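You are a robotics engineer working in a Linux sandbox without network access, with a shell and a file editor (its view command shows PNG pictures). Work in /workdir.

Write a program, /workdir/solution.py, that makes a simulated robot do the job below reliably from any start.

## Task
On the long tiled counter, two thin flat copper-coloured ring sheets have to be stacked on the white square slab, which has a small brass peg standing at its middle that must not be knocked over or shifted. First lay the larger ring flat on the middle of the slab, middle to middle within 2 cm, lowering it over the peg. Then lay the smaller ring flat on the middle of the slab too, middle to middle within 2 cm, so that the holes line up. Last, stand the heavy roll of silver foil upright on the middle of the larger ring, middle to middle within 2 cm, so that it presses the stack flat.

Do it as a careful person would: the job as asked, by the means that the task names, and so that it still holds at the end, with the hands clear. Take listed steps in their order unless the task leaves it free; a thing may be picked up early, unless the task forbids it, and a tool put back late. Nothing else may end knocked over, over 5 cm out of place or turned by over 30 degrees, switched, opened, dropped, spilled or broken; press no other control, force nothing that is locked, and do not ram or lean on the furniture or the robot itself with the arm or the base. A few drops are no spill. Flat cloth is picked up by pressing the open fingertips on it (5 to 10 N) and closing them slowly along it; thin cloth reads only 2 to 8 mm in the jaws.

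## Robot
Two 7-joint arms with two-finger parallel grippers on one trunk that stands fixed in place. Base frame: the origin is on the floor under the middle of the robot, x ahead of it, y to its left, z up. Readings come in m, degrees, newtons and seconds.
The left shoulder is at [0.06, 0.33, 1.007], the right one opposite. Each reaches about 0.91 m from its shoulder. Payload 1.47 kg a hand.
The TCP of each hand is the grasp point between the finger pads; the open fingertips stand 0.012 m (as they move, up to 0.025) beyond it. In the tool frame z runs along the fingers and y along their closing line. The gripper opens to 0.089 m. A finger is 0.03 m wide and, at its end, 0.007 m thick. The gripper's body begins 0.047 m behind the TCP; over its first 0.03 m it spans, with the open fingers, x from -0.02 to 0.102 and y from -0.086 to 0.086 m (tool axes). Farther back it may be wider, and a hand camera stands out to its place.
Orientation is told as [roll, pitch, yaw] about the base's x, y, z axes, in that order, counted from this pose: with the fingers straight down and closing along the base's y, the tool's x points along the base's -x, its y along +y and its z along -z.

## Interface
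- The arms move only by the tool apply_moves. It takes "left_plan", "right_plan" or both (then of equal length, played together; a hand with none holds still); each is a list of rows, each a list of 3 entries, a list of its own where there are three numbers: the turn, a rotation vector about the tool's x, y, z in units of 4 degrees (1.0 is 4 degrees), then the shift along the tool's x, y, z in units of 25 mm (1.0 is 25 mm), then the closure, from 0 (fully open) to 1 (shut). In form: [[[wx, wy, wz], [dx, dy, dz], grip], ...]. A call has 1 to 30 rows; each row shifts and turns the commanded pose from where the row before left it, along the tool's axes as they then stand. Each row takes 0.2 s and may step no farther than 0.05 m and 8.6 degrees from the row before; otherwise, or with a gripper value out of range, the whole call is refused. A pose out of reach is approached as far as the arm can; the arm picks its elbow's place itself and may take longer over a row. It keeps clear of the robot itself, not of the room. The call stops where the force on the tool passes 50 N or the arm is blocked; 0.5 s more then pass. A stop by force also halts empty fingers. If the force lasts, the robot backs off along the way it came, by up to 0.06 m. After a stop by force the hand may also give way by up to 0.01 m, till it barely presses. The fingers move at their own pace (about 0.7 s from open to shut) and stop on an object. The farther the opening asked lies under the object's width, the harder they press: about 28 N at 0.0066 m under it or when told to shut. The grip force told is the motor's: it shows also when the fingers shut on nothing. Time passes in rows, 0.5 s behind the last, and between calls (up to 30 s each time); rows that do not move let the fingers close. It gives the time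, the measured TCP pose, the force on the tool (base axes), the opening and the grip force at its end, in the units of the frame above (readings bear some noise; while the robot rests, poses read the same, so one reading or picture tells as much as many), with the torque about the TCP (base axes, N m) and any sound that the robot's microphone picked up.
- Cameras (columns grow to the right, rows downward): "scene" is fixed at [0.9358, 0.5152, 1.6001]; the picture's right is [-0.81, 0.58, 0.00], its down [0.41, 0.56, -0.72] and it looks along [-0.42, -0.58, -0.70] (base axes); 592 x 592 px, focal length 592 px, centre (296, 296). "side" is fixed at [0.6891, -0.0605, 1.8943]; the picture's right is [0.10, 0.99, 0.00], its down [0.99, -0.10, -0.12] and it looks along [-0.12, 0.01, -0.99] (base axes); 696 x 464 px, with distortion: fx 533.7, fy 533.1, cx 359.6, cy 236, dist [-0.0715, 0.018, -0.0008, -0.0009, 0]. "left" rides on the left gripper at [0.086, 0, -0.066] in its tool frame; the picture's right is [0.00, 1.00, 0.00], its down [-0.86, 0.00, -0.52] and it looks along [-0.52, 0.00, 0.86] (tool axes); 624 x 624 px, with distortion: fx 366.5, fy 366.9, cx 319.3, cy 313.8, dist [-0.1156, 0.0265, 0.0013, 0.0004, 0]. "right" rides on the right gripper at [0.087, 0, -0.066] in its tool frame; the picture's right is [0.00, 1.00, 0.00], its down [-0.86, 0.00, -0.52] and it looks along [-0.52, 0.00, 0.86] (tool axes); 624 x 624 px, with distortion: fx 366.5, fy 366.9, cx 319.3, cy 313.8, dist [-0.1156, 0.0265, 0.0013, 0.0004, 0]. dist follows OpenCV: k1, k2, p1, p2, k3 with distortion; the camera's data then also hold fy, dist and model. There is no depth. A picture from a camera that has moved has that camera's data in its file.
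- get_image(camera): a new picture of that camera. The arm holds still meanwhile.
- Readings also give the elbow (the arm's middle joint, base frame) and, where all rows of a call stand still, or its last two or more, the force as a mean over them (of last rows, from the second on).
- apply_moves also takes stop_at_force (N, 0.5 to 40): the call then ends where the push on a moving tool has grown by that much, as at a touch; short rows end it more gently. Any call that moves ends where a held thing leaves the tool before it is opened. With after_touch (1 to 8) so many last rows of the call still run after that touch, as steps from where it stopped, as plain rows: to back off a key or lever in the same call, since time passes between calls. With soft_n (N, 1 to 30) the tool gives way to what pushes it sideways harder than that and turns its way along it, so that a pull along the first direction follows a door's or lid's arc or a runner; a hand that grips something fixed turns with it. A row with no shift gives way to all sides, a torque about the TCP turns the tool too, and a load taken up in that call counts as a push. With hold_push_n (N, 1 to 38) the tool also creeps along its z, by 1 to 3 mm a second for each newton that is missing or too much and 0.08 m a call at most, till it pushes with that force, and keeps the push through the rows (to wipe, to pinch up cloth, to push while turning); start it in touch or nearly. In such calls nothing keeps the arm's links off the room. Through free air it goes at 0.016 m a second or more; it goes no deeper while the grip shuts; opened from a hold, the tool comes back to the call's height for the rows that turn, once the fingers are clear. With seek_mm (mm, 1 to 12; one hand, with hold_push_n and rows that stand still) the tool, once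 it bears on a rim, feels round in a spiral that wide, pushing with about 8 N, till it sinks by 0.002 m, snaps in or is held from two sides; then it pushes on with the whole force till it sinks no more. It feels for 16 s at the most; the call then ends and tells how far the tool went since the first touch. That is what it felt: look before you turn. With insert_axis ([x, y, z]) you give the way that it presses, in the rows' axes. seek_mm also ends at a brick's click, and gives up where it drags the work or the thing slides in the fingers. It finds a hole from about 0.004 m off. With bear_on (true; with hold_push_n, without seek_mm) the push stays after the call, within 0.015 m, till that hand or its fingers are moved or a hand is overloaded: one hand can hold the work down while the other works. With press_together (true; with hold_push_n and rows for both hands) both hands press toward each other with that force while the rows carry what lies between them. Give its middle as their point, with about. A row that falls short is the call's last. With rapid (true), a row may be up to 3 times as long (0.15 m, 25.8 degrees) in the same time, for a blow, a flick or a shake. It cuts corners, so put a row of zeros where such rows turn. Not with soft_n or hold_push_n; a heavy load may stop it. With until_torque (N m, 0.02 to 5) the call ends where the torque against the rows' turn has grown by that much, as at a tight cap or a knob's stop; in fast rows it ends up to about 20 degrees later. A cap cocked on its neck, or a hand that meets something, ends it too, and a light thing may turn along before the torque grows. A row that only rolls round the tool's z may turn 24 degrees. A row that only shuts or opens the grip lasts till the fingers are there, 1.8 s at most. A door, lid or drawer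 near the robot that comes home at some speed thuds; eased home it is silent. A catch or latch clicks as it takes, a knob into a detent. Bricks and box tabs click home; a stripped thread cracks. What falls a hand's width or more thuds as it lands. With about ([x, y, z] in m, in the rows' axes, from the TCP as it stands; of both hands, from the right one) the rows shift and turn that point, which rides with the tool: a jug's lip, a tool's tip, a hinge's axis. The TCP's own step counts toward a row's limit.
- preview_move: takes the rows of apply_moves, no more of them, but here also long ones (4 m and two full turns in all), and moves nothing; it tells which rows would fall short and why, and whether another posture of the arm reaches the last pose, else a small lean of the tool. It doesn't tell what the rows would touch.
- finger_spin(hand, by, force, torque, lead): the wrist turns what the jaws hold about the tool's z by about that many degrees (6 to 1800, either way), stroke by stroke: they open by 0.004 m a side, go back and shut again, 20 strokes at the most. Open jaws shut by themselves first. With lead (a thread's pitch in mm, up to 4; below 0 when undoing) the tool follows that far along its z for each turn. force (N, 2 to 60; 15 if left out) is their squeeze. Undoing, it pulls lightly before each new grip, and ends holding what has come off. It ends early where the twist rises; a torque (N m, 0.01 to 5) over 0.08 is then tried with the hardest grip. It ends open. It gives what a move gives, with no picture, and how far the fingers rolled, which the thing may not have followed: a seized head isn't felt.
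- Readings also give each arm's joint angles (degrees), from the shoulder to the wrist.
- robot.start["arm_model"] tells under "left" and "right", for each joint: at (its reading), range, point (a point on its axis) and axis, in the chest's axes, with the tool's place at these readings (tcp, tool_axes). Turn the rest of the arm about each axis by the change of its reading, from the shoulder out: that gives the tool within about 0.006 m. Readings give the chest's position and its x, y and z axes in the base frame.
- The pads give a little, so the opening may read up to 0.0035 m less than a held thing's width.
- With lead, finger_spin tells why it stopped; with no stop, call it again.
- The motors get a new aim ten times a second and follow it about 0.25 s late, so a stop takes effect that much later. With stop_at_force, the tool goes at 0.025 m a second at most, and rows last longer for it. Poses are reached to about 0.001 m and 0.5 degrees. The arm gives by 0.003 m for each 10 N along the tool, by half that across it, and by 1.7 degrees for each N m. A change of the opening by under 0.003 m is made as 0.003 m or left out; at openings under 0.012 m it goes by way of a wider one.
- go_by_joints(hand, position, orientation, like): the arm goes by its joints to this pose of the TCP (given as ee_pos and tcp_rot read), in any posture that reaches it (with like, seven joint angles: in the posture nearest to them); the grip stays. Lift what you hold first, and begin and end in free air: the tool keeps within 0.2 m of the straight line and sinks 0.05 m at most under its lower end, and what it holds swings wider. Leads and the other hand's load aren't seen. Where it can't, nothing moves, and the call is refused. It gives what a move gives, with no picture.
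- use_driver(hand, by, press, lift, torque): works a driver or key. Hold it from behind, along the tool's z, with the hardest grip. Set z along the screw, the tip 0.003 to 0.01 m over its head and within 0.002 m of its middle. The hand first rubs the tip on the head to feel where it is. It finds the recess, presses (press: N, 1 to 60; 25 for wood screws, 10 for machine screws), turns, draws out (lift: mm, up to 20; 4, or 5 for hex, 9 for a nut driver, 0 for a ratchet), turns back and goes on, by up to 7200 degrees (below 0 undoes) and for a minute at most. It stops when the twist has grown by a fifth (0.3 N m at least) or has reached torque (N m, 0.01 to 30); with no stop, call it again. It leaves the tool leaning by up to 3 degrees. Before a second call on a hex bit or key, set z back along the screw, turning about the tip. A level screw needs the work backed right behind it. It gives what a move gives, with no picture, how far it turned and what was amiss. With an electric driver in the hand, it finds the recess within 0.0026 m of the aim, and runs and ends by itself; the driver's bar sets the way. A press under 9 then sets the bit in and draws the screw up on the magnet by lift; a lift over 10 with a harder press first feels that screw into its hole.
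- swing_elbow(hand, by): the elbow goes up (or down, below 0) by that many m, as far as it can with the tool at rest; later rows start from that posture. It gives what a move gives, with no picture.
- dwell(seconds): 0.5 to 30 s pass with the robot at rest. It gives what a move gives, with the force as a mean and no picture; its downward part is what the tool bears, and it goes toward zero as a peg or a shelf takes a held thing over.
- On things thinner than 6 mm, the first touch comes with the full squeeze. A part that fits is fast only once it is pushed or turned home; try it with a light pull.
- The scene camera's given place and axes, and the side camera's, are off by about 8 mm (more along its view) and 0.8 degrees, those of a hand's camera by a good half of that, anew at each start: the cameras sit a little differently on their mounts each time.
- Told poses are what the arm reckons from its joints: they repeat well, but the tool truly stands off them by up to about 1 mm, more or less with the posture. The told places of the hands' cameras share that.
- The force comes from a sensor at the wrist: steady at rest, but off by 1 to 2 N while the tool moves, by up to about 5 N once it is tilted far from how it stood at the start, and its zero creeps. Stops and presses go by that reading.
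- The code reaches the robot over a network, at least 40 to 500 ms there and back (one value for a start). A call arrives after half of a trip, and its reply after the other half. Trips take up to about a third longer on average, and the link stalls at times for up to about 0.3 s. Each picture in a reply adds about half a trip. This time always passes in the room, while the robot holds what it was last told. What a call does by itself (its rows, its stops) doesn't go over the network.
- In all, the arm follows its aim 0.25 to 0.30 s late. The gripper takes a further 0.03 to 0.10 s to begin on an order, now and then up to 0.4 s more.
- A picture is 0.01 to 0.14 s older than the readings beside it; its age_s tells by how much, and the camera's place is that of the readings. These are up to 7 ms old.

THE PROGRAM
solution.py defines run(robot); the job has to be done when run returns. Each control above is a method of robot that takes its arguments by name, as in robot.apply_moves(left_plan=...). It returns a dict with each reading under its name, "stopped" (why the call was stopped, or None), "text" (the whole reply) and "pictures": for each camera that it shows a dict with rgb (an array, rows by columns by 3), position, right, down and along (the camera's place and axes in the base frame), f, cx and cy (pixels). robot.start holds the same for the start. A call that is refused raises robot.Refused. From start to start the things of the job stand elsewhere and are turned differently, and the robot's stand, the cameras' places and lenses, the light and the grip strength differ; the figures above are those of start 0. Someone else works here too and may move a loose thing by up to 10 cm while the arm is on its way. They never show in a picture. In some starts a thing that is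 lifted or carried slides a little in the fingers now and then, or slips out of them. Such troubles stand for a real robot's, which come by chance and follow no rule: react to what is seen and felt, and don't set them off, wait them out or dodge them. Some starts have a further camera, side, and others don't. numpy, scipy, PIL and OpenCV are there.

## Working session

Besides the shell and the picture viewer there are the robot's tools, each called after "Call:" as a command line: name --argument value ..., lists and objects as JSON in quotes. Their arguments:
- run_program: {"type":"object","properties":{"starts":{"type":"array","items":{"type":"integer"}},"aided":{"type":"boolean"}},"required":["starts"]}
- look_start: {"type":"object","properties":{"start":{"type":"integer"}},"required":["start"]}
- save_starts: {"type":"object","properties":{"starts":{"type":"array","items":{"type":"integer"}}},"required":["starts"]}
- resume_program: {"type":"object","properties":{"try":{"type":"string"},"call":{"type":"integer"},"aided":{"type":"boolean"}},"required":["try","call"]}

Start 0 reads:
time: 0.0
left_ee_pos: [0.377, 0.1057, 1.1677]
left_tcp_rot: [0.0, 0.0, -0.1]
left_ft_force: [0.0, 0.0, 0.0]
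left_ft_torque: [0.0, 0.0, 0.0]
left_gripper_width: 0.0888
left_gripper_force: 0.0
left_joint angles: [47.6, -14.5, -10.0, 98.6, -2.5, 95.7, -142.4]
left_elbow: [0.0509, 0.3531, 1.3042]
right_ee_pos: [0.359, -0.1564, 1.2294]
right_tcp_rot: [-0.1, 0.1, -0.1]
right_ft_force: [0.0, 0.0, 0.0]
right_ft_torque: [0.0, 0.0, 0.0]
right_gripper_width: 0.0888
right_gripper_force: 0.0
right_joint angles: [64.0, -19.1, -23.9, 89.8, -8.1, 107.8, -141.1]
right_elbow: [0.057, -0.3849, 1.3]
chest position: [0.0, 0.0001, 1.007]
chest axes: [[1.0, -0.0004, 0.0], [0.0004, 1.0, 0.0], [0.0, 0.0, 1.0]]
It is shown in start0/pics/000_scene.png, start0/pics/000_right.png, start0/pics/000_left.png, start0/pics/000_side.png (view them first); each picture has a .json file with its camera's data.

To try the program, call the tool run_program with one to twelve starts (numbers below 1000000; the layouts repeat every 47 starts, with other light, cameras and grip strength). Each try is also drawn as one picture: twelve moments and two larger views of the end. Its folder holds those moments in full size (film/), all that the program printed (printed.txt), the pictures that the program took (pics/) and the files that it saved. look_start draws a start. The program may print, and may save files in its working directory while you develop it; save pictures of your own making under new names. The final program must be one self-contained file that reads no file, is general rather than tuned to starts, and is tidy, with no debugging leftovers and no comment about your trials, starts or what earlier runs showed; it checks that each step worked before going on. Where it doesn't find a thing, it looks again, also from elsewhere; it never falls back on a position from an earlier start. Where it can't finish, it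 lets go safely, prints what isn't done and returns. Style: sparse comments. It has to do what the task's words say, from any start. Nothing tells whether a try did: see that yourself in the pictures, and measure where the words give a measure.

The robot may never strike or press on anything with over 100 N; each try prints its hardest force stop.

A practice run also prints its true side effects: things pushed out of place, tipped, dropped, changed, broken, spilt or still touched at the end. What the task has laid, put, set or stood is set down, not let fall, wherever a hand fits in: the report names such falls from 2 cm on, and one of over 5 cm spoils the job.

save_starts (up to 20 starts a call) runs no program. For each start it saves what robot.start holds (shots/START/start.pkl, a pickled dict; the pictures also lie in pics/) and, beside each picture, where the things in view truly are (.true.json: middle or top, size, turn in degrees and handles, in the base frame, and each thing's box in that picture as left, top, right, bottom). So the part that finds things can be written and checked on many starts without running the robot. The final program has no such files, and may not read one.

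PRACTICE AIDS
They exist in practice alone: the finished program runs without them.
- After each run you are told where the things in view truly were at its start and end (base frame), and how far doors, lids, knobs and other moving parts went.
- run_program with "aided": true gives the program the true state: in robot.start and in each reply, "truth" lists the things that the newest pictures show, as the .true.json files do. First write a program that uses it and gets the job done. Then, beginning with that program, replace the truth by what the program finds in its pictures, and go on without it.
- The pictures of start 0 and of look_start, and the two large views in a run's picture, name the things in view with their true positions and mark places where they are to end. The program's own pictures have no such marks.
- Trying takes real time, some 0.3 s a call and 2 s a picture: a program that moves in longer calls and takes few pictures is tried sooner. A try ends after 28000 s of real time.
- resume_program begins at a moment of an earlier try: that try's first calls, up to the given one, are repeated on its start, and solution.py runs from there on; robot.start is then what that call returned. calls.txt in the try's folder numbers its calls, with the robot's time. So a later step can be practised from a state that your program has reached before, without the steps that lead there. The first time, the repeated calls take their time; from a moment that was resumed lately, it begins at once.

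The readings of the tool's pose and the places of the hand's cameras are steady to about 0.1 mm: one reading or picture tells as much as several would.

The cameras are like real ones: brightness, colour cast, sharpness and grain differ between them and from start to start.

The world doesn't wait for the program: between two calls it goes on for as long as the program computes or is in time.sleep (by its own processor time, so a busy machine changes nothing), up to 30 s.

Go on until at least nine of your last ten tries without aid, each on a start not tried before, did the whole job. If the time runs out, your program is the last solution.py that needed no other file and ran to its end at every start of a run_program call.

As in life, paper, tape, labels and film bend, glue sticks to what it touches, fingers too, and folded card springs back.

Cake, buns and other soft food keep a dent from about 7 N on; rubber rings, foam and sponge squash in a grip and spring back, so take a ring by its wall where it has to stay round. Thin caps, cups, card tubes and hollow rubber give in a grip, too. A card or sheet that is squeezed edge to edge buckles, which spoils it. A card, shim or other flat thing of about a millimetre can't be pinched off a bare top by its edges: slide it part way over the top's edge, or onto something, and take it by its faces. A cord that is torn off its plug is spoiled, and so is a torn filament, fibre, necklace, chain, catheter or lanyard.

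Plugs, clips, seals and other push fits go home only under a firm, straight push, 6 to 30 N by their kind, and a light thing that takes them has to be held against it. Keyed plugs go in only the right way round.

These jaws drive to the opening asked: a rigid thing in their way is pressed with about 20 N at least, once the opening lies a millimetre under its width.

```bash
cd /workdir; ls -laR . | head -50; cat start0/pics/*.json; nproc; python3 -V
```

```text
.:
total 16
drwxr-xr-x  4 agent agent 4096 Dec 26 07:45 .
drwxr-xr-x 22 root  root  4096 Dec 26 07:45 ..
drwxr-xr-x  2 agent agent 4096 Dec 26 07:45 pics
drwxr-xr-x  3 agent agent 4096 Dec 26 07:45 start0

./pics:
total 8
drwxr-xr-x 2 agent agent 4096 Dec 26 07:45 .
drwxr-xr-x 4 agent agent 4096 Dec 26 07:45 ..

./start0:
total 12
drwxr-xr-x 3 agent agent 4096 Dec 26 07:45 .
drwxr-xr-x 4 agent agent 4096 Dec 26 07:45 ..
drwxr-xr-x 2 agent agent 4096 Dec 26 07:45 pics

./start0/pics:
total 1916
drwxr-xr-x 2 agent agent   4096 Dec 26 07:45 .
drwxr-xr-x 3 agent agent   4096 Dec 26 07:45 ..
-rw-r--r-- 1 agent agent    271 Jan  1  1970 000_left.json
-rw-r--r-- 1 agent agent 485625 Jan  1  1970 000_left.png
-rw-r--r-- 1 agent agent    275 Jan  1  1970 000_right.json
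-rw-r--r-- 1 agent agent 537619 Jan  1  1970 000_right.png
-rw-r--r-- 1 agent agent    197 Jan  1  1970 000_scene.json
-rw-r--r-- 1 agent agent 503193 Jan  1  1970 000_scene.png
-rw-r--r-- 1 agent agent    277 Jan  1  1970 000_side.json
-rw-r--r-- 1 agent agent 404502 Jan  1  1970 000_side.png
{"position": [0.291, 0.1058, 1.2347], "right": [0.001, 1.0, 0.0007], "down": [0.8557, -0.0012, 0.5175], "along": [0.5175, 0.0001, -0.8557], "f": 366.5, "cx": 319.3, "cy": 313.8, "fy": 366.9, "dist": [-0.1156, 0.0265, 0.0013, 0.0004, 0], "model": "radial", "age_s": 0.019}{"position": [0.2736, -0.1559, 1.296], "right": [0.0026, 1.0, -0.0013], "down": [0.8565, -0.0015, 0.5162], "along": [0.5162, -0.0025, -0.8565], "f": 366.5, "cx": 319.3, "cy": 313.8, "fy": 366.9, "dist": [-0.1156, 0.0265, 0.0013, 0.0004, 0], "model": "radial", "age_s": 0.018}{"position": [0.9358, 0.5152, 1.6001], "right": [-0.8111, 0.5849, 0.0], "down": [0.4074, 0.5649, -0.7175], "along": [-0.4197, -0.582, -0.6965], "f": 592.1, "cx": 296.0, "cy": 296.0, "age_s": 0.126}{"position": [0.6891, -0.0605, 1.8943], "right": [0.1016, 0.9948, 0.0], "down": [0.9872, -0.1008, -0.1236], "along": [-0.1229, 0.0126, -0.9923], "f": 533.7, "cx": 359.6, "cy": 236.0, "fy": 533.1, "dist": [-0.0715, 0.018, -0.0008, -0.0009, 0], "model": "radial", "age_s": 0.069}2
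Python 3.13.15
```

View /workdir/start0/pics/000_scene.png

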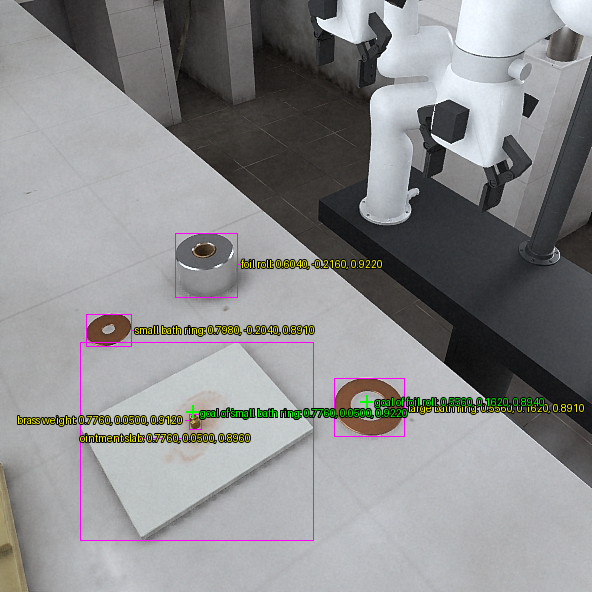

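View /workdir/start0/pics/000_right.png

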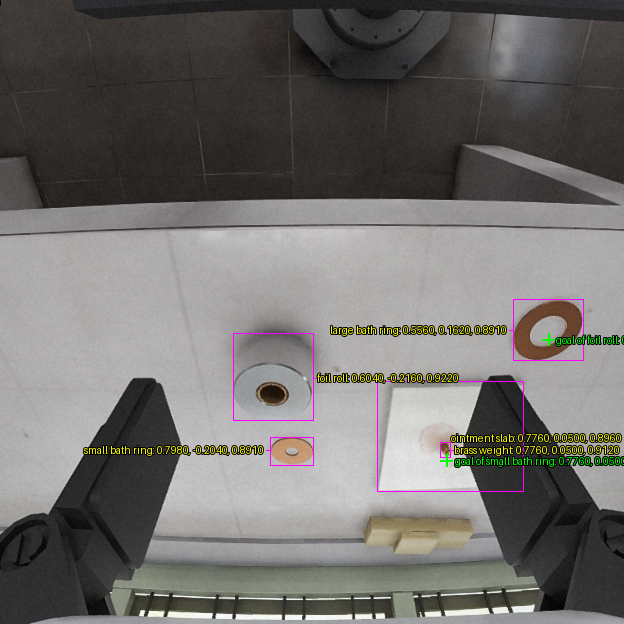

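View /workdir/start0/pics/000_left.png

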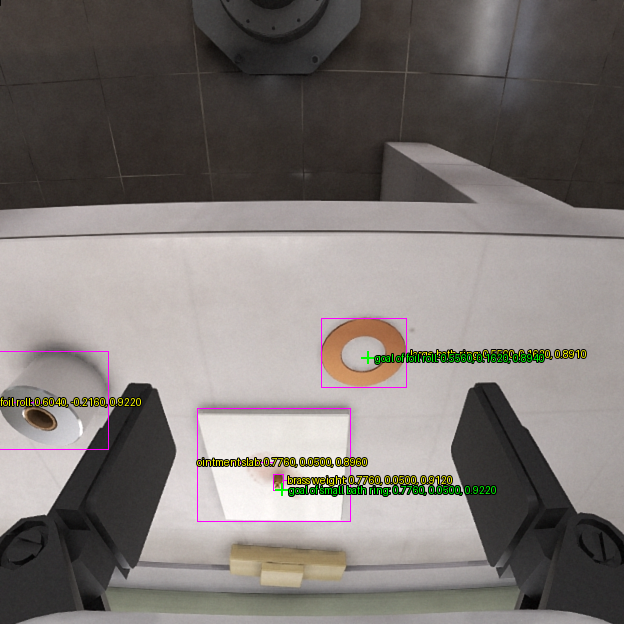

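View /workdir/start0/pics/000_side.png

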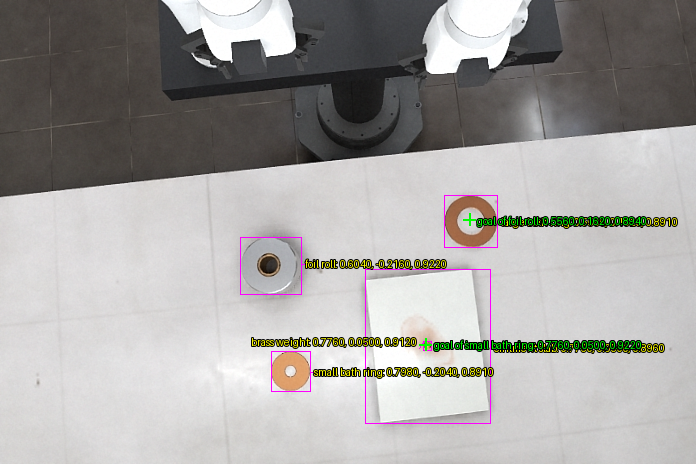

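Call:
save_starts --starts '[0,1,2,3,4,5,6,7,8,9,10,11,12,13,14,15,16,17,18,19]'

```text
shots/0: start.pkl, pics/000_scene.true.json, pics/000_right.true.json, pics/000_left.true.json, pics/000_side.true.json
shots/1: start.pkl, pics/000_scene.true.json, pics/000_right.true.json, pics/000_left.true.json, pics/000_side.true.json
shots/2: start.pkl, pics/000_scene.true.json, pics/000_right.true.json, pics/000_left.true.json, pics/000_side.true.json
shots/3: start.pkl, pics/000_scene.true.json, pics/000_right.true.json, pics/000_left.true.json, pics/000_side.true.json
shots/4: start.pkl, pics/000_scene.true.json, pics/000_right.true.json, pics/000_left.true.json, pics/000_side.true.json
shots/5: start.pkl, pics/000_scene.true.json, pics/000_right.true.json, pics/000_left.true.json, pics/000_side.true.json
shots/6: start.pkl, pics/000_scene.true.json, pics/000_right.true.json, pics/000_left.true.json, pics/000_side.true.json
shots/7: start.pkl, pics/000_scene.true.json, pics/000_right.true.json, pics/000_left.true.json, pics/000_side.true.json
shots/8: start.pkl, pics/000_scene.true.json, pics/000_right.true.json, pics/000_left.true.json, pics/000_side.true.json
shots/9: start.pkl, pics/000_scene.true.json, pics/000_right.true.json, pics/000_left.true.json, pics/000_side.true.json
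shots/10: start.pkl, pics/000_scene.true.json, pics/000_right.true.json, pics/000_left.true.json, pics/000_side.true.json
shots/11: start.pkl, pics/000_scene.true.json, pics/000_right.true.json, pics/000_left.true.json, pics/000_side.true.json
shots/12: start.pkl, pics/000_scene.true.json, pics/000_right.true.json, pics/000_left.true.json, pics/000_side.true.json
shots/13: start.pkl, pics/000_scene.true.json, pics/000_right.true.json, pics/000_left.true.json, pics/000_side.true.json
shots/14: start.pkl, pics/000_scene.true.json, pics/000_right.true.json, pics/000_left.true.json, pics/000_side.true.json
shots/15: start.pkl, pics/000_scene.true.json, pics/000_right.true.json, pics/000_left.true.json, pics/000_side.true.json
shots/16: start.pkl, pics/000_scene.true.json, pics/000_right.true.json, pics/000_left.true.json, pics/000_side.true.json
shots/17: start.pkl, pics/000_scene.true.json, pics/000_right.true.json, pics/000_left.true.json, pics/000_side.true.json
shots/18: start.pkl, pics/000_scene.true.json, pics/000_right.true.json, pics/000_left.true.json, pics/000_side.true.json
shots/19: start.pkl, pics/000_scene.true.json, pics/000_right.true.json, pics/000_left.true.json, pics/000_side.true.json
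```

```bash
cd /workdir; ls -R shots/0; cat shots/0/pics/000_scene.true.json; echo; python3 -c "
import pickle
s=pickle.load(open('shots/0/start.pkl','rb'))
for k,v in s.items():
    if k=='pictures':
        for c,p in v.items(): print(c,{a:(b if a!='rgb' else b.shape) for a,b in p.items()})
    else: print(k,repr(v))
"
```

```text
shots/0:
pics
start.pkl

shots/0/pics:
000_left.json
000_left.png
000_left.true.json
000_right.json
000_right.png
000_right.true.json
000_scene.json
000_scene.png
000_scene.true.json
000_side.json
000_side.png
000_side.true.json
{"time_s": 0.0, "things": [{"name": "large bath ring", "centre": [0.556, 0.162, 0.891], "size": [0.1, 0.1, 0.003], "yaw": -67.0, "tilt": 0, "foot_top_z": [0.89, 0.893], "box": [334, 378, 404, 436]}, {"name": "ointment slab", "centre": [0.776, 0.05, 0.896], "size": [0.2, 0.26, 0.012], "yaw": -90.0, "tilt": 0, "foot_top_z": [0.89, 0.902], "box": [80, 342, 313, 540]}, {"name": "small bath ring", "centre": [0.798, -0.204, 0.891], "size": [0.072, 0.072, 0.003], "yaw": -97.0, "tilt": 0, "foot_top_z": [0.89, 0.893], "box": [86, 314, 131, 346]}, {"name": "foil roll", "centre": [0.604, -0.216, 0.922], "size": [0.1, 0.1, 0.065], "yaw": -43.0, "tilt": 0, "foot_top_z": [0.89, 0.955], "box": [175, 233, 237, 297]}, {"name": "brass weight", "centre": [0.776, 0.05, 0.912], "size": [0.014, 0.014, 0.021], "yaw": 180.0, "tilt": 0, "foot_top_z": [0.902, 0.923], "box": [189, 414, 201, 429]}]}
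stopped None
text 'time: 0.0\nleft_ee_pos: [0.377, 0.1057, 1.1677]\nleft_tcp_rot: [0.0, 0.0, -0.1]\nleft_ft_force: [0.0, 0.0, 0.0]\nleft_ft_torque: [0.0, 0.0, 0.0]\nleft_gripper_width: 0.0888\nleft_gripper_force: 0.0\nleft_joint angles: [47.6, -14.5, -10.0, 98.6, -2.5, 95.7, -142.4]\nleft_elbow: [0.0509, 0.3531, 1.3042]\nright_ee_pos: [0.359, -0.1564, 1.2294]\nright_tcp_rot: [-0.1, 0.1, -0.1]\nright_ft_force: [0.0, 0.0, 0.0]\nright_ft_torque: [0.0, 0.0, 0.0]\nright_gripper_width: 0.0888\nright_gripper_force: 0.0\nright_joint angles: [64.0, -19.1, -23.9, 89.8, -8.1, 107.8, -141.1]\nright_elbow: [0.057, -0.3849, 1.3]\nchest position: [0.0, 0.0001, 1.007]\nchest axes: [[1.0, -0.0004, 0.0], [0.0004, 1.0, 0.0], [0.0, 0.0, 1.0]]'
time 0.0
left_ee_pos [0.377, 0.1057, 1.1677]
left_tcp_rot [0.0, 0.0, -0.1]
left_ft_force [0.0, 0.0, 0.0]
left_ft_torque [0.0, 0.0, 0.0]
left_gripper_width 0.0888
left_gripper_force 0.0
left_joint angles [47.6, -14.5, -10.0, 98.6, -2.5, 95.7, -142.4]
left_elbow [0.0509, 0.3531, 1.3042]
right_ee_pos [0.359, -0.1564, 1.2294]
right_tcp_rot [-0.1, 0.1, -0.1]
right_ft_force [0.0, 0.0, 0.0]
right_ft_torque [0.0, 0.0, 0.0]
right_gripper_width 0.0888
right_gripper_force 0.0
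right_joint angles [64.0, -19.1, -23.9, 89.8, -8.1, 107.8, -141.1]
right_elbow [0.057, -0.3849, 1.3]
chest position [0.0, 0.0001, 1.007]
chest axes [[1.0, -0.0004, 0.0], [0.0004, 1.0, 0.0], [0.0, 0.0, 1.0]]
scene {'position': array([0.9358, 0.5152, 1.6001]), 'right': array([-0.8111,  0.5849,  0.    ]), 'down': array([ 0.4074,  0.5649, -0.7175]), 'along': array([-0.4197, -0.582 , -0.6965]), 'f': 592.1, 'cx': 296.0, 'cy': 296.0, 'age_s': 0.126, 'rgb': (592, 592, 3)}
right {'position': array([ 0.2736, -0.1559,  1.296 ]), 'right': array([ 0.0026,  1.    , -0.0013]), 'down': array([ 0.8565, -0.0015,  0.5162]), 'along': array([ 0.5162, -0.0025, -0.8565]), 'f': 366.5, 'cx': 319.3, 'cy': 313.8, 'fy': 366.9, 'dist': array([-0.1156,  0.0265,  0.0013,  0.0004,  0.    ]), 'model': 'radial', 'age_s': 0.018, 'rgb': (624, 624, 3)}
left {'position': array([0.291 , 0.1058, 1.2347]), 'right': array([1.e-03, 1.e+00, 7.e-04]), 'down': array([ 0.8557, -0.0012,  0.5175]), 'along': array([ 5.175e-01,  1.000e-04, -8.557e-01]), 'f': 366.5, 'cx': 319.3, 'cy': 313.8, 'fy': 366.9, 'dist': array([-0.1156,  0.0265,  0.0013,  0.0004,  0.    ]), 'model': 'radial', 'age_s': 0.019, 'rgb': (624, 624, 3)}
side {'position': array([ 0.6891, -0.0605,  1.8943]), 'right': array([0.1016, 0.9948, 0.    ]), 'down': array([ 0.9872, -0.1008, -0.1236]), 'along': array([-0.1229,  0.0126, -0.9923]), 'f': 533.7, 'cx': 359.6, 'cy': 236.0, 'fy': 533.1, 'dist': array([-0.0715,  0.018 , -0.0008, -0.0009,  0.    ]), 'model': 'radial', 'age_s': 0.069, 'rgb': (464, 696, 3)}
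arm_model {'left': {'at': [47.61, -14.5, -10.01, 98.59, -2.52, 95.69, -142.38], 'range': [[-175.0, 175.0], [-116.0, 118.0], [-175.0, 175.0], [-3.0, 181.0], [-175.0, 175.0], [-95.0, 178.0], [-175.0, 175.0]], 'point': [[0.06, 0.33, 0.0], [0.06, 0.33, 0.0], [0.0105, 0.3842, 0.2837], [0.051, 0.3534, 0.2966], [0.3168, 0.1525, 0.4076], [0.3168, 0.1525, 0.4076], [0.377, 0.1061, 0.3106]], 'axis': [[0.0, 0.0, -1.0], [0.7386, 0.6741, 0.0], [0.1688, -0.185, -0.9681], [0.6139, 0.7882, -0.0435], [-0.7877, 0.6081, -0.0992], [0.6111, 0.7916, 0.0002], [-0.0002, 0.0, 1.0]], 'slides': [False, False, False, False, False, False, False], 'tcp': [0.377, 0.1061, 0.1608], 'tool_axes': [[-1.0, 0.0008, -0.0002], [0.0008, 1.0, 0.0], [0.0002, 0.0, -1.0]]}, 'right': {'at': [63.97, -19.11, -23.95, 89.8, -8.06, 107.75, -141.13], 'range': [[-175.0, 175.0], [-116.0, 118.0], [-175.0, 175.0], [-3.0, 181.0], [-175.0, 175.0], [-95.0, 178.0], [-175.0, 175.0]], 'point': [[0.06, -0.33, 0.0], [0.06, -0.33, 0.0], [0.0179, -0.4162, 0.2768], [0.0569, -0.3848, 0.2926], [0.3001, -0.2034, 0.4693], [0.3001, -0.2034, 0.4693], [0.3593, -0.156, 0.3722]], 'axis': [[0.0, 0.0, 1.0], [-0.8986, 0.4389, 0.0], [-0.1437, -0.2942, 0.9449], [-0.6529, 0.7457, 0.1329], [0.7432, 0.5968, 0.3026], [-0.6259, 0.7799, -0.0007], [-0.0014, -0.0021, -1.0]], 'slides': [False, False, False, False, False, False, False], 'tcp': [0.359, -0.1563, 0.2224], 'tool_axes': [[-1.0, 0.0021, 0.0014], [0.0021, 1.0, -0.0021], [-0.0014, -0.0021, -1.0]]}}
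```

Call:
save_starts --starts '[20,21,22,23,24,25,26,27,28,29]'

```text
shots/20: start.pkl, pics/000_scene.true.json, pics/000_right.true.json, pics/000_left.true.json, pics/000_side.true.json
shots/21: start.pkl, pics/000_scene.true.json, pics/000_right.true.json, pics/000_left.true.json, pics/000_side.true.json
shots/22: start.pkl, pics/000_scene.true.json, pics/000_right.true.json, pics/000_left.true.json, pics/000_side.true.json
shots/23: start.pkl, pics/000_scene.true.json, pics/000_right.true.json, pics/000_left.true.json, pics/000_side.true.json
shots/24: start.pkl, pics/000_scene.true.json, pics/000_right.true.json, pics/000_left.true.json, pics/000_side.true.json
shots/25: start.pkl, pics/000_scene.true.json, pics/000_right.true.json, pics/000_left.true.json, pics/000_side.true.json
shots/26: start.pkl, pics/000_scene.true.json, pics/000_right.true.json, pics/000_left.true.json, pics/000_side.true.json
shots/27: start.pkl, pics/000_scene.true.json, pics/000_right.true.json, pics/000_left.true.json, pics/000_side.true.json
shots/28: start.pkl, pics/000_scene.true.json, pics/000_right.true.json, pics/000_left.true.json, pics/000_side.true.json
shots/29: start.pkl, pics/000_scene.true.json, pics/000_right.true.json, pics/000_left.true.json, pics/000_side.true.json
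```

```bash
cd /workdir; cat > lst.py <<'E'
import json,glob,pickle,sys
for i in sorted(int(d.split('/')[1]) for d in glob.glob('shots/*')):
    th={}
    for f in glob.glob(f'shots/{i}/pics/*.true.json'):
        for t in json.load(open(f))['things']: th[t['name']]=t
    s=pickle.load(open(f'shots/{i}/start.pkl','rb'))
    print(i,[k for k in ('scene','side','left','right') if k in s],s['left_ee_pos'],s['right_ee_pos'],s['left_tcp_rot'],s['right_tcp_rot'],s['chest position'], s['scene']['position'])
    for n,t in sorted(th.items()): print('    ',n,t['centre'],t['size'],t['yaw'],t['foot_top_z'])
E
python3 lst.py
```

```text
Traceback (most recent call last):
  File "/workdir/lst.py", line 7, in <module>
    print(i,[k for k in ('scene','side','left','right') if k in s],s['left_ee_pos'],s['right_ee_pos'],s['left_tcp_rot'],s['right_tcp_rot'],s['chest position'], s['scene']['position'])
                                                                                                                                                                ~^^^^^^^^^
KeyError: 'scene'
```

```bash
cd /workdir; sed -i "s/if k in s\]/if k in s['pictures']]/; s/s\['scene'\]/s['pictures']['scene']/" lst.py; python3 lst.py
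```

```text
0 ['scene', 'side', 'left', 'right'] [0.377, 0.1057, 1.1677] [0.359, -0.1564, 1.2294] [0.0, 0.0, -0.1] [-0.1, 0.1, -0.1] [0.0, 0.0001, 1.007] [0.9358 0.5152 1.6001]
     brass weight [0.776, 0.05, 0.912] [0.014, 0.014, 0.021] 180.0 [0.902, 0.923]
     foil roll [0.604, -0.216, 0.922] [0.1, 0.1, 0.065] -43.0 [0.89, 0.955]
     large bath ring [0.556, 0.162, 0.891] [0.1, 0.1, 0.003] -67.0 [0.89, 0.893]
     ointment slab [0.776, 0.05, 0.896] [0.2, 0.26, 0.012] -90.0 [0.89, 0.902]
     small bath ring [0.798, -0.204, 0.891] [0.072, 0.072, 0.003] -97.0 [0.89, 0.893]
1 ['scene', 'side', 'left', 'right'] [0.4009, 0.5408, 1.1566] [0.3322, -0.2072, 1.1388] [0.0, -0.1, 0.0] [0.0, 0.0, 0.0] [0.0, -0.0002, 1.007] [0.5409 0.8682 1.5621]
     brass weight [0.68, -0.091, 0.912] [0.014, 0.014, 0.021] 180.0 [0.902, 0.923]
     foil roll [0.52, -0.315, 0.922] [0.1, 0.1, 0.065] 119.0 [0.89, 0.955]
     large bath ring [0.603, 0.183, 0.891] [0.1, 0.1, 0.003] -42.0 [0.89, 0.893]
     ointment slab [0.68, -0.091, 0.896] [0.2, 0.26, 0.012] -90.0 [0.89, 0.902]
     small bath ring [0.766, -0.289, 0.891] [0.072, 0.072, 0.003] 11.0 [0.89, 0.893]
2 ['scene', 'side', 'left', 'right'] [0.3556, 0.6005, 1.1987] [0.3645, -0.1434, 1.1989] [0.0, 0.0, -0.1] [0.0, 0.0, -0.1] [0.0, 0.0, 1.0071] [ 1.088  -0.1757  1.8434]
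     brass weight [0.68, 0.061, 0.912] [0.014, 0.014, 0.021] 180.0 [0.902, 0.923]
     foil roll [0.694, -0.258, 0.922] [0.1, 0.1, 0.065] -21.0 [0.89, 0.955]
     large bath ring [0.685, 0.282, 0.891] [0.1, 0.1, 0.003] -76.0 [0.89, 0.893]
     ointment slab [0.68, 0.061, 0.896] [0.2, 0.26, 0.012] -90.0 [0.89, 0.902]
     small bath ring [0.773, -0.108, 0.891] [0.072, 0.072, 0.003] -115.0 [0.89, 0.893]
3 ['scene', 'side', 'left', 'right'] [0.3234, 0.6317, 1.1817] [0.3768, -0.1049, 1.1366] [0.1, 0.0, 0.0] [-0.1, 0.0, 0.0] [0.0, 0.0001, 1.0069] [ 0.5374 -0.5253  1.7045]
     brass weight [0.68, 0.163, 0.912] [0.014, 0.014, 0.021] 180.0 [0.902, 0.923]
     foil roll [0.463, -0.181, 0.922] [0.1, 0.1, 0.065] 13.0 [0.89, 0.955]
     large bath ring [0.695, 0.379, 0.891] [0.1, 0.1, 0.003] -28.0 [0.89, 0.893]
     ointment slab [0.68, 0.163, 0.896] [0.2, 0.26, 0.012] -90.0 [0.89, 0.902]
     small bath ring [0.724, -0.096, 0.891] [0.072, 0.072, 0.003] 76.0 [0.89, 0.893]
4 ['scene', 'side', 'left', 'right'] [0.3397, 0.1956, 1.2362] [0.3667, -0.1369, 1.1344] [0.0, 0.0, 0.1] [0.0, 0.0, 0.0] [-0.0001, -0.0, 1.0069] [1.0896 0.5785 1.4737]
     brass weight [0.73, 0.126, 0.912] [0.014, 0.014, 0.021] 180.0 [0.902, 0.923]
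     foil roll [0.597, -0.238, 0.922] [0.1, 0.1, 0.065] 155.0 [0.89, 0.955]
     large bath ring [0.584, 0.33, 0.891] [0.1, 0.1, 0.003] 57.0 [0.89, 0.893]
     ointment slab [0.73, 0.126, 0.896] [0.2, 0.26, 0.012] -90.0 [0.89, 0.902]
     small bath ring [0.542, -0.101, 0.891] [0.072, 0.072, 0.003] 77.0 [0.89, 0.893]
5 ['scene', 'side', 'left', 'right'] [0.3707, 0.1267, 1.1791] [0.3491, -0.1778, 1.1802] [0.0, 0.0, 0.0] [0.0, 0.0, 0.0] [0.0, -0.0001, 1.0072] [0.9802 0.4229 1.7286]
     brass weight [0.73, 0.119, 0.912] [0.014, 0.014, 0.021] 180.0 [0.902, 0.923]
     foil roll [0.527, -0.308, 0.922] [0.1, 0.1, 0.065] -132.0 [0.89, 0.955]
     large bath ring [0.563, 0.321, 0.891] [0.1, 0.1, 0.003] -5.0 [0.89, 0.893]
     ointment slab [0.73, 0.119, 0.896] [0.2, 0.26, 0.012] -90.0 [0.89, 0.902]
     small bath ring [0.724, -0.148, 0.891] [0.072, 0.072, 0.003] 119.0 [0.89, 0.893]
6 ['scene', 'side', 'left', 'right'] [0.3054, 0.6467, 1.1316] [0.3821, -0.0851, 1.2076] [0.0, 0.0, 0.0] [0.0, 0.0, 0.0] [0.0, 0.0, 1.007] [ 0.7898 -0.4628  1.6717]
     brass weight [0.68, 0.172, 0.912] [0.014, 0.014, 0.021] 180.0 [0.902, 0.923]
     foil roll [0.526, -0.143, 0.922] [0.1, 0.1, 0.065] 115.0 [0.89, 0.955]
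     large bath ring [0.647, 0.398, 0.891] [0.1, 0.1, 0.003] -33.0 [0.89, 0.893]
     ointment slab [0.68, 0.172, 0.896] [0.2, 0.26, 0.012] -90.0 [0.89, 0.902]
     small bath ring [0.739, -0.002, 0.891] [0.072, 0.072, 0.003] -4.0 [0.89, 0.893]
7 ['scene', 'side', 'left', 'right'] [0.319, 0.0302, 1.2231] [0.3076, -0.2413, 1.1846] [0.1, 0.0, 0.0] [0.0, 0.1, 0.0] [-0.0, -0.0001, 1.0072] [ 1.0882 -0.4692  1.6905]
     brass weight [0.68, -0.074, 0.912] [0.014, 0.014, 0.021] 180.0 [0.902, 0.923]
     foil roll [0.623, -0.45, 0.922] [0.1, 0.1, 0.065] -8.0 [0.89, 0.955]
     large bath ring [0.483, 0.113, 0.891] [0.1, 0.1, 0.003] 103.0 [0.89, 0.893]
     ointment slab [0.68, -0.074, 0.896] [0.2, 0.26, 0.012] -90.0 [0.89, 0.902]
     small bath ring [0.637, -0.328, 0.891] [0.072, 0.072, 0.003] -46.0 [0.89, 0.893]
8 ['scene', 'side', 'left', 'right'] [0.3275, 0.6283, 1.1333] [0.3639, -0.1445, 1.1991] [-0.1, 0.0, -0.1] [0.0, 0.0, -0.1] [0.0, 0.0001, 1.007] [0.5477 1.0057 1.5195]
     brass weight [0.68, 0.148, 0.912] [0.014, 0.014, 0.021] 180.0 [0.902, 0.923]
     foil roll [0.466, -0.11, 0.922] [0.1, 0.1, 0.065] -4.0 [0.89, 0.955]
     large bath ring [0.595, 0.336, 0.891] [0.1, 0.1, 0.003] -21.0 [0.89, 0.893]
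     ointment slab [0.68, 0.148, 0.896] [0.2, 0.26, 0.012] -90.0 [0.89, 0.902]
     small bath ring [0.64, -0.157, 0.891] [0.072, 0.072, 0.003] 46.0 [0.89, 0.893]
9 ['scene', 'side', 'left', 'right'] [0.3744, 0.2719, 1.2003] [0.4612, -0.0373, 1.1315] [0.0, 0.0, 0.0] [0.0, 0.0, 0.0] [-0.0, -0.0, 1.007] [0.854  0.7082 1.6644]
     brass weight [0.68, 0.202, 0.912] [0.014, 0.014, 0.021] 180.0 [0.902, 0.923]
     foil roll [0.488, -0.006, 0.922] [0.1, 0.1, 0.065] -136.0 [0.89, 0.955]
     large bath ring [0.555, 0.401, 0.891] [0.1, 0.1, 0.003] 135.0 [0.89, 0.893]
     ointment slab [0.68, 0.202, 0.896] [0.2, 0.26, 0.012] -90.0 [0.89, 0.902]
     small bath ring [0.699, 0.006, 0.891] [0.072, 0.072, 0.003] 26.0 [0.89, 0.893]
10 ['scene', 'side', 'left', 'right'] [0.3786, 0.0973, 1.2331] [0.3433, -0.1885, 1.1647] [0.0, 0.0, -0.2] [0.0, 0.0, -0.1] [-0.0, -0.0001, 1.0071] [ 0.8171 -0.6946  1.4885]
     brass weight [0.68, 0.021, 0.912] [0.014, 0.014, 0.021] 180.0 [0.902, 0.923]
     foil roll [0.511, -0.263, 0.922] [0.1, 0.1, 0.065] 118.0 [0.89, 0.955]
     large bath ring [0.466, 0.169, 0.891] [0.1, 0.1, 0.003] -63.0 [0.89, 0.893]
     ointment slab [0.68, 0.021, 0.896] [0.2, 0.26, 0.012] -90.0 [0.89, 0.902]
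     small bath ring [0.692, -0.202, 0.891] [0.072, 0.072, 0.003] 7.0 [0.89, 0.893]
11 ['scene', 'side', 'left', 'right'] [0.3986, 0.5444, 1.1465] [0.3434, -0.1884, 1.1732] [0.0, 0.0, 0.0] [0.0, 0.0, -0.1] [-0.0, 0.0002, 1.0071] [ 0.3034 -0.5364  1.8105]
     brass weight [0.68, -0.081, 0.912] [0.014, 0.014, 0.021] 180.0 [0.902, 0.923]
     foil roll [0.694, -0.394, 0.922] [0.1, 0.1, 0.065] -158.0 [0.89, 0.955]
     large bath ring [0.704, 0.194, 0.891] [0.1, 0.1, 0.003] -86.0 [0.89, 0.893]
     ointment slab [0.68, -0.081, 0.896] [0.2, 0.26, 0.012] -90.0 [0.89, 0.902]
     small bath ring [0.766, -0.249, 0.891] [0.072, 0.072, 0.003] -45.0 [0.89, 0.893]
12 ['scene', 'side', 'left', 'right'] [0.3749, 0.1112, 1.2355] [0.3324, -0.2085, 1.2244] [0.0, 0.0, 0.0] [0.1, -0.1, -0.2] [-0.0002, 0.0, 1.007] [ 0.6362 -0.8478  1.4973]
     brass weight [0.68, -0.06, 0.912] [0.014, 0.014, 0.021] 180.0 [0.902, 0.923]
     foil roll [0.524, -0.297, 0.922] [0.1, 0.1, 0.065] 98.0 [0.89, 0.955]
     large bath ring [0.82, 0.182, 0.891] [0.1, 0.1, 0.003] -117.0 [0.89, 0.893]
     ointment slab [0.68, -0.06, 0.896] [0.2, 0.26, 0.012] -90.0 [0.89, 0.902]
     small bath ring [0.728, -0.305, 0.891] [0.072, 0.072, 0.003] 162.0 [0.89, 0.893]
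13 ['scene', 'side', 'left', 'right'] [0.3154, 0.6388, 1.1889] [0.3798, -0.0948, 1.2083] [-0.1, 0.0, 0.0] [0.1, 0.0, -0.1] [-0.0, 0.0001, 1.007] [ 1.0143 -0.4057  1.7296]
     brass weight [0.68, 0.213, 0.912] [0.014, 0.014, 0.021] 180.0 [0.902, 0.923]
     foil roll [0.478, -0.212, 0.922] [0.1, 0.1, 0.065] 176.0 [0.89, 0.955]
     large bath ring [0.807, 0.401, 0.891] [0.1, 0.1, 0.003] 47.0 [0.89, 0.893]
     ointment slab [0.68, 0.213, 0.896] [0.2, 0.26, 0.012] -90.0 [0.89, 0.902]
     small bath ring [0.651, -0.06, 0.891] [0.072, 0.072, 0.003] 158.0 [0.89, 0.893]
14 ['scene', 'side', 'left', 'right'] [0.3642, 0.5904, 1.1567] [0.3547, -0.1664, 1.1508] [0.0, 0.0, 0.0] [0.0, 0.0, 0.0] [-0.0001, 0.0001, 1.007] [ 0.7313 -0.4295  1.793 ]
     brass weight [0.679, 0.05, 0.912] [0.014, 0.014, 0.021] 180.0 [0.902, 0.923]
     foil roll [0.659, -0.175, 0.922] [0.1, 0.1, 0.065] 88.0 [0.89, 0.955]
     large bath ring [0.698, 0.248, 0.891] [0.1, 0.1, 0.003] -119.0 [0.89, 0.893]
     ointment slab [0.679, 0.05, 0.896] [0.2, 0.26, 0.012] -90.0 [0.89, 0.902]
     small bath ring [0.793, -0.238, 0.891] [0.072, 0.072, 0.003] 9.0 [0.89, 0.893]
15 ['scene', 'side', 'left', 'right'] [0.3278, 0.628, 1.2043] [0.3765, -0.1073, 1.19] [0.0, 0.0, 0.0] [0.0, 0.0, 0.0] [-0.0001, 0.0001, 1.0071] [0.5289 0.7974 1.7843]
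     brass weight [0.68, 0.147, 0.912] [0.014, 0.014, 0.021] 180.0 [0.902, 0.923]
     foil roll [0.485, -0.111, 0.922] [0.1, 0.1, 0.065] 17.0 [0.89, 0.955]
     large bath ring [0.757, 0.338, 0.891] [0.1, 0.1, 0.003] -153.0 [0.89, 0.893]
     ointment slab [0.68, 0.147, 0.896] [0.2, 0.26, 0.012] -90.0 [0.89, 0.902]
     small bath ring [0.705, -0.14, 0.891] [0.072, 0.072, 0.003] 133.0 [0.89, 0.893]
16 ['scene', 'side', 'left', 'right'] [0.3718, 0.1236, 1.2209] [0.3485, -0.179, 1.2163] [0.0, 0.0, 0.0] [0.0, 0.1, -0.1] [-0.0001, -0.0001, 1.007] [1.0543 0.2348 1.7398]
     brass weight [0.764, 0.05, 0.912] [0.014, 0.014, 0.021] 180.0 [0.902, 0.923]
     foil roll [0.57, -0.181, 0.922] [0.1, 0.1, 0.065] 87.0 [0.89, 0.955]
     large bath ring [0.564, 0.267, 0.891] [0.1, 0.1, 0.003] -38.0 [0.89, 0.893]
     ointment slab [0.764, 0.05, 0.896] [0.2, 0.26, 0.012] -90.0 [0.89, 0.902]
     small bath ring [0.73, -0.186, 0.891] [0.072, 0.072, 0.003] 143.0 [0.89, 0.893]
17 ['scene', 'side', 'left', 'right'] [0.3861, 0.0666, 1.1988] [0.3576, -0.294, 1.1546] [0.0, 0.0, 0.0] [0.1, -0.1, -0.1] [-0.0001, -0.0001, 1.0071] [ 0.9719 -0.7518  1.6138]
     brass weight [0.68, -0.136, 0.912] [0.014, 0.014, 0.021] 180.0 [0.902, 0.923]
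     foil roll [0.549, -0.485, 0.922] [0.1, 0.1, 0.065] -81.0 [0.89, 0.955]
     large bath ring [0.743, 0.056, 0.891] [0.1, 0.1, 0.003] 0.0 [0.89, 0.893]
     ointment slab [0.68, -0.136, 0.896] [0.2, 0.26, 0.012] -90.0 [0.89, 0.902]
     small bath ring [0.497, -0.19, 0.891] [0.072, 0.072, 0.003] -179.0 [0.89, 0.893]
18 ['scene', 'side', 'left', 'right'] [0.3017, 0.6492, 1.1845] [0.3785, -0.0998, 1.1821] [-0.1, 0.1, -0.1] [0.0, 0.0, -0.1] [0.0002, 0.0001, 1.0068] [ 0.7393 -0.5347  1.6609]
     brass weight [0.73, 0.188, 0.912] [0.014, 0.014, 0.021] 180.0 [0.902, 0.923]
     foil roll [0.507, -0.112, 0.922] [0.1, 0.1, 0.065] 71.0 [0.89, 0.955]
     large bath ring [0.882, 0.424, 0.891] [0.1, 0.1, 0.003] -140.0 [0.89, 0.893]
     ointment slab [0.73, 0.188, 0.896] [0.2, 0.26, 0.012] -90.0 [0.89, 0.902]
     small bath ring [0.71, -0.002, 0.891] [0.072, 0.072, 0.003] 180.0 [0.89, 0.893]
19 ['scene', 'side', 'left', 'right'] [0.3899, 0.0379, 1.2005] [0.3226, -0.2222, 1.1468] [-0.1, 0.0, 0.0] [0.0, -0.1, -0.1] [0.0002, -0.0002, 1.0069] [ 0.8958 -0.6012  1.7225]
     brass weight [0.68, -0.094, 0.912] [0.014, 0.014, 0.021] 180.0 [0.902, 0.923]
     foil roll [0.597, -0.422, 0.922] [0.1, 0.1, 0.065] -99.0 [0.89, 0.955]
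     large bath ring [0.637, 0.109, 0.891] [0.1, 0.1, 0.003] 131.0 [0.89, 0.893]
     ointment slab [0.68, -0.094, 0.896] [0.2, 0.26, 0.012] -90.0 [0.89, 0.902]
     small bath ring [0.876, -0.302, 0.891] [0.072, 0.072, 0.003] -123.0 [0.89, 0.893]
20 ['scene', 'side', 'left', 'right'] [0.2747, 0.6682, 1.1407] [0.3801, -0.0946, 1.1349] [-0.1, -0.1, 0.0] [0.0, 0.0, -0.1] [-0.0001, -0.0001, 1.0069] [ 1.025  -0.3806  1.5091]
     brass weight [0.68, 0.198, 0.912] [0.014, 0.014, 0.021] 180.0 [0.902, 0.923]
     foil roll [0.535, -0.056, 0.922] [0.1, 0.1, 0.065] -107.0 [0.89, 0.955]
     large bath ring [0.61, 0.499, 0.891] [0.1, 0.1, 0.003] 144.0 [0.89, 0.893]
     ointment slab [0.68, 0.198, 0.896] [0.2, 0.26, 0.012] -90.0 [0.89, 0.902]
     small bath ring [0.66, 0.008, 0.891] [0.072, 0.072, 0.003] 180.0 [0.89, 0.893]
21 ['scene', 'side', 'left', 'right'] [0.3347, 0.2033, 1.1658] [0.3816, -0.0858, 1.1571] [0.0, 0.0, 0.0] [0.1, 0.0, -0.1] [0.0001, 0.0002, 1.0071] [0.9685 0.6314 1.5651]
     brass weight [0.68, 0.192, 0.912] [0.014, 0.014, 0.021] 180.0 [0.902, 0.923]
     foil roll [0.653, -0.145, 0.922] [0.1, 0.1, 0.065] -101.0 [0.89, 0.955]
     large bath ring [0.481, 0.414, 0.891] [0.1, 0.1, 0.003] 122.0 [0.89, 0.893]
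     ointment slab [0.68, 0.192, 0.896] [0.2, 0.26, 0.012] -90.0 [0.89, 0.902]
     small bath ring [0.66, 0.002, 0.891] [0.072, 0.072, 0.003] 180.0 [0.89, 0.893]
22 ['scene', 'side', 'left', 'right'] [0.3787, 0.0984, 1.233] [0.3347, -0.2038, 1.179] [0.0, 0.1, -0.1] [-0.1, 0.1, 0.0] [0.0001, 0.0001, 1.0069] [ 0.5913 -0.7626  1.5508]
     brass weight [0.62, 0.05, 0.912] [0.014, 0.014, 0.021] 180.0 [0.902, 0.923]
     foil roll [0.506, -0.281, 0.922] [0.1, 0.1, 0.065] -165.0 [0.89, 0.955]
     large bath ring [0.681, 0.227, 0.891] [0.1, 0.1, 0.003] -74.0 [0.89, 0.893]
     ointment slab [0.62, 0.05, 0.896] [0.2, 0.26, 0.012] -90.0 [0.89, 0.902]
     small bath ring [0.467, -0.129, 0.891] [0.072, 0.072, 0.003] -107.0 [0.89, 0.893]
23 ['scene', 'side', 'left', 'right'] [0.3816, 0.0884, 1.2319] [0.3245, -0.2202, 1.2105] [0.0, 0.0, 0.0] [0.0, 0.0, -0.1] [-0.0, -0.0002, 1.0072] [ 0.4761 -0.6437  1.6884]
     brass weight [0.68, -0.084, 0.912] [0.014, 0.014, 0.021] 180.0 [0.902, 0.923]
     foil roll [0.515, -0.346, 0.922] [0.1, 0.1, 0.065] 136.0 [0.89, 0.955]
     large bath ring [0.6, 0.182, 0.891] [0.1, 0.1, 0.003] 165.0 [0.89, 0.893]
     ointment slab [0.68, -0.084, 0.896] [0.2, 0.26, 0.012] -90.0 [0.89, 0.902]
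     small bath ring [0.668, -0.299, 0.891] [0.072, 0.072, 0.003] 71.0 [0.89, 0.893]
24 ['scene', 'side', 'left', 'right'] [0.283, 0.6634, 1.1496] [0.3777, -0.1017, 1.235] [-0.1, -0.1, -0.2] [0.0, 0.0, 0.1] [0.0002, 0.0001, 1.0068] [ 1.0173 -0.4194  1.5359]
     brass weight [0.68, 0.238, 0.912] [0.014, 0.014, 0.021] 180.0 [0.902, 0.923]
     foil roll [0.677, -0.113, 0.922] [0.1, 0.1, 0.065] 36.0 [0.89, 0.955]
     large bath ring [0.51, 0.428, 0.891] [0.1, 0.1, 0.003] -67.0 [0.89, 0.893]
     ointment slab [0.68, 0.238, 0.896] [0.2, 0.26, 0.012] -90.0 [0.89, 0.902]
     small bath ring [0.66, 0.048, 0.891] [0.072, 0.072, 0.003] 180.0 [0.89, 0.893]
25 ['scene', 'side', 'left', 'right'] [0.3011, 0.2498, 1.2117] [0.3765, -0.1076, 1.226] [-0.1, 0.1, 0.0] [0.1, 0.0, 0.0] [0.0001, -0.0001, 1.0071] [ 1.1269 -0.0263  1.7736]
     brass weight [0.73, 0.239, 0.912] [0.014, 0.014, 0.021] 180.0 [0.902, 0.923]
     foil roll [0.548, -0.099, 0.922] [0.1, 0.1, 0.065] 46.0 [0.89, 0.955]
     large bath ring [0.806, 0.428, 0.891] [0.1, 0.1, 0.003] -11.0 [0.89, 0.893]
     ointment slab [0.73, 0.239, 0.896] [0.2, 0.26, 0.012] -90.0 [0.89, 0.902]
     small bath ring [0.71, 0.049, 0.891] [0.072, 0.072, 0.003] 180.0 [0.89, 0.893]
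26 ['scene', 'side', 'left', 'right'] [0.4039, 0.5356, 1.1483] [0.3246, -0.2182, 1.1912] [0.0, 0.0, 0.0] [0.0, -0.1, 0.0] [-0.0001, -0.0001, 1.007] [0.3754 0.6441 1.8267]
     brass weight [0.68, -0.079, 0.912] [0.014, 0.014, 0.021] 180.0 [0.902, 0.923]
     foil roll [0.503, -0.324, 0.922] [0.1, 0.1, 0.065] 142.0 [0.89, 0.955]
     large bath ring [0.753, 0.143, 0.891] [0.1, 0.1, 0.003] 176.0 [0.89, 0.893]
     ointment slab [0.68, -0.079, 0.896] [0.2, 0.26, 0.012] -90.0 [0.89, 0.902]
     small bath ring [0.826, -0.33, 0.891] [0.072, 0.072, 0.003] -135.0 [0.89, 0.893]
27 ['scene', 'side', 'left', 'right'] [0.343, 0.1886, 1.1536] [0.3672, -0.1359, 1.2064] [0.0, 0.0, 0.0] [0.0, 0.0, 0.0] [-0.0, 0.0001, 1.007] [ 0.7892 -0.6284  1.5633]
     brass weight [0.68, 0.174, 0.912] [0.014, 0.014, 0.021] 180.0 [0.902, 0.923]
     foil roll [0.496, -0.252, 0.922] [0.1, 0.1, 0.065] 122.0 [0.89, 0.955]
     large bath ring [0.458, 0.327, 0.891] [0.1, 0.1, 0.003] 163.0 [0.89, 0.893]
     ointment slab [0.68, 0.174, 0.896] [0.2, 0.26, 0.012] -90.0 [0.89, 0.902]
     small bath ring [0.629, -0.008, 0.891] [0.072, 0.072, 0.003] 101.0 [0.89, 0.893]
28 ['scene', 'side', 'left', 'right'] [0.3501, 0.6066, 1.1732] [0.3527, -0.1696, 1.2102] [0.2, 0.1, 0.1] [0.0, -0.1, 0.0] [0.0001, 0.0001, 1.0069] [ 0.9492 -0.5207  1.8164]
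     brass weight [0.781, 0.1, 0.912] [0.014, 0.014, 0.021] 180.0 [0.902, 0.923]
     foil roll [0.628, -0.282, 0.922] [0.1, 0.1, 0.065] 64.0 [0.89, 0.955]
     large bath ring [0.929, 0.304, 0.891] [0.1, 0.1, 0.003] 147.0 [0.89, 0.893]
     ointment slab [0.781, 0.1, 0.896] [0.2, 0.26, 0.012] -90.0 [0.89, 0.902]
     small bath ring [0.824, -0.087, 0.891] [0.072, 0.072, 0.003] 147.0 [0.89, 0.893]
29 ['scene', 'side', 'left', 'right'] [0.2931, 0.6556, 1.1553] [0.3836, -0.0791, 1.1431] [-0.1, 0.0, -0.1] [0.0, 0.0, -0.1] [0.0, -0.0, 1.007] [1.1396 0.6353 1.7275]
     brass weight [0.73, 0.237, 0.912] [0.014, 0.014, 0.021] 180.0 [0.902, 0.923]
     foil roll [0.597, -0.08, 0.922] [0.1, 0.1, 0.065] -21.0 [0.89, 0.955]
     large bath ring [0.811, 0.454, 0.891] [0.1, 0.1, 0.003] 105.0 [0.89, 0.893]
     ointment slab [0.73, 0.237, 0.896] [0.2, 0.26, 0.012] -90.0 [0.89, 0.902]
     small bath ring [0.786, -0.016, 0.891] [0.072, 0.072, 0.003] 54.0 [0.89, 0.893]
```

```bash
cd /workdir; cat > mont.py <<'E'
import pickle,numpy as np,cv2,sys
def mont(ids,cam,name,cols=4,sz=400):
    ims=[]
    for i in ids:
        s=pickle.load(open(f'shots/{i}/start.pkl','rb'))
        im=s['pictures'][cam]['rgb'][...,::-1]
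        h,w=im.shape[:2]; k=sz/max(h,w)
        im=cv2.resize(im,None,fx=k,fy=k,interpolation=cv2.INTER_AREA)
        o=np.zeros((sz,sz,3),np.uint8); o[:im.shape[0],:im.shape[1]]=im
        cv2.putText(o,str(i),(5,20),0,0.7,(0,0,255),2); ims.append(o)
    while len(ims)%cols: ims.append(np.zeros_like(ims[0]))
    cv2.imwrite(name,np.vstack([np.hstack(ims[i:i+cols]) for i in range(0,len(ims),cols)]))
if __name__=='__main__':
    mont(range(15),'scene','/tmp/m1.png',5,380)
    mont(range(15,30),'scene','/tmp/m2.png',5,380)
    mont(range(15),'right','/tmp/m3.png',5,380)
E
python3 mont.py
```

```text
(no output)
```

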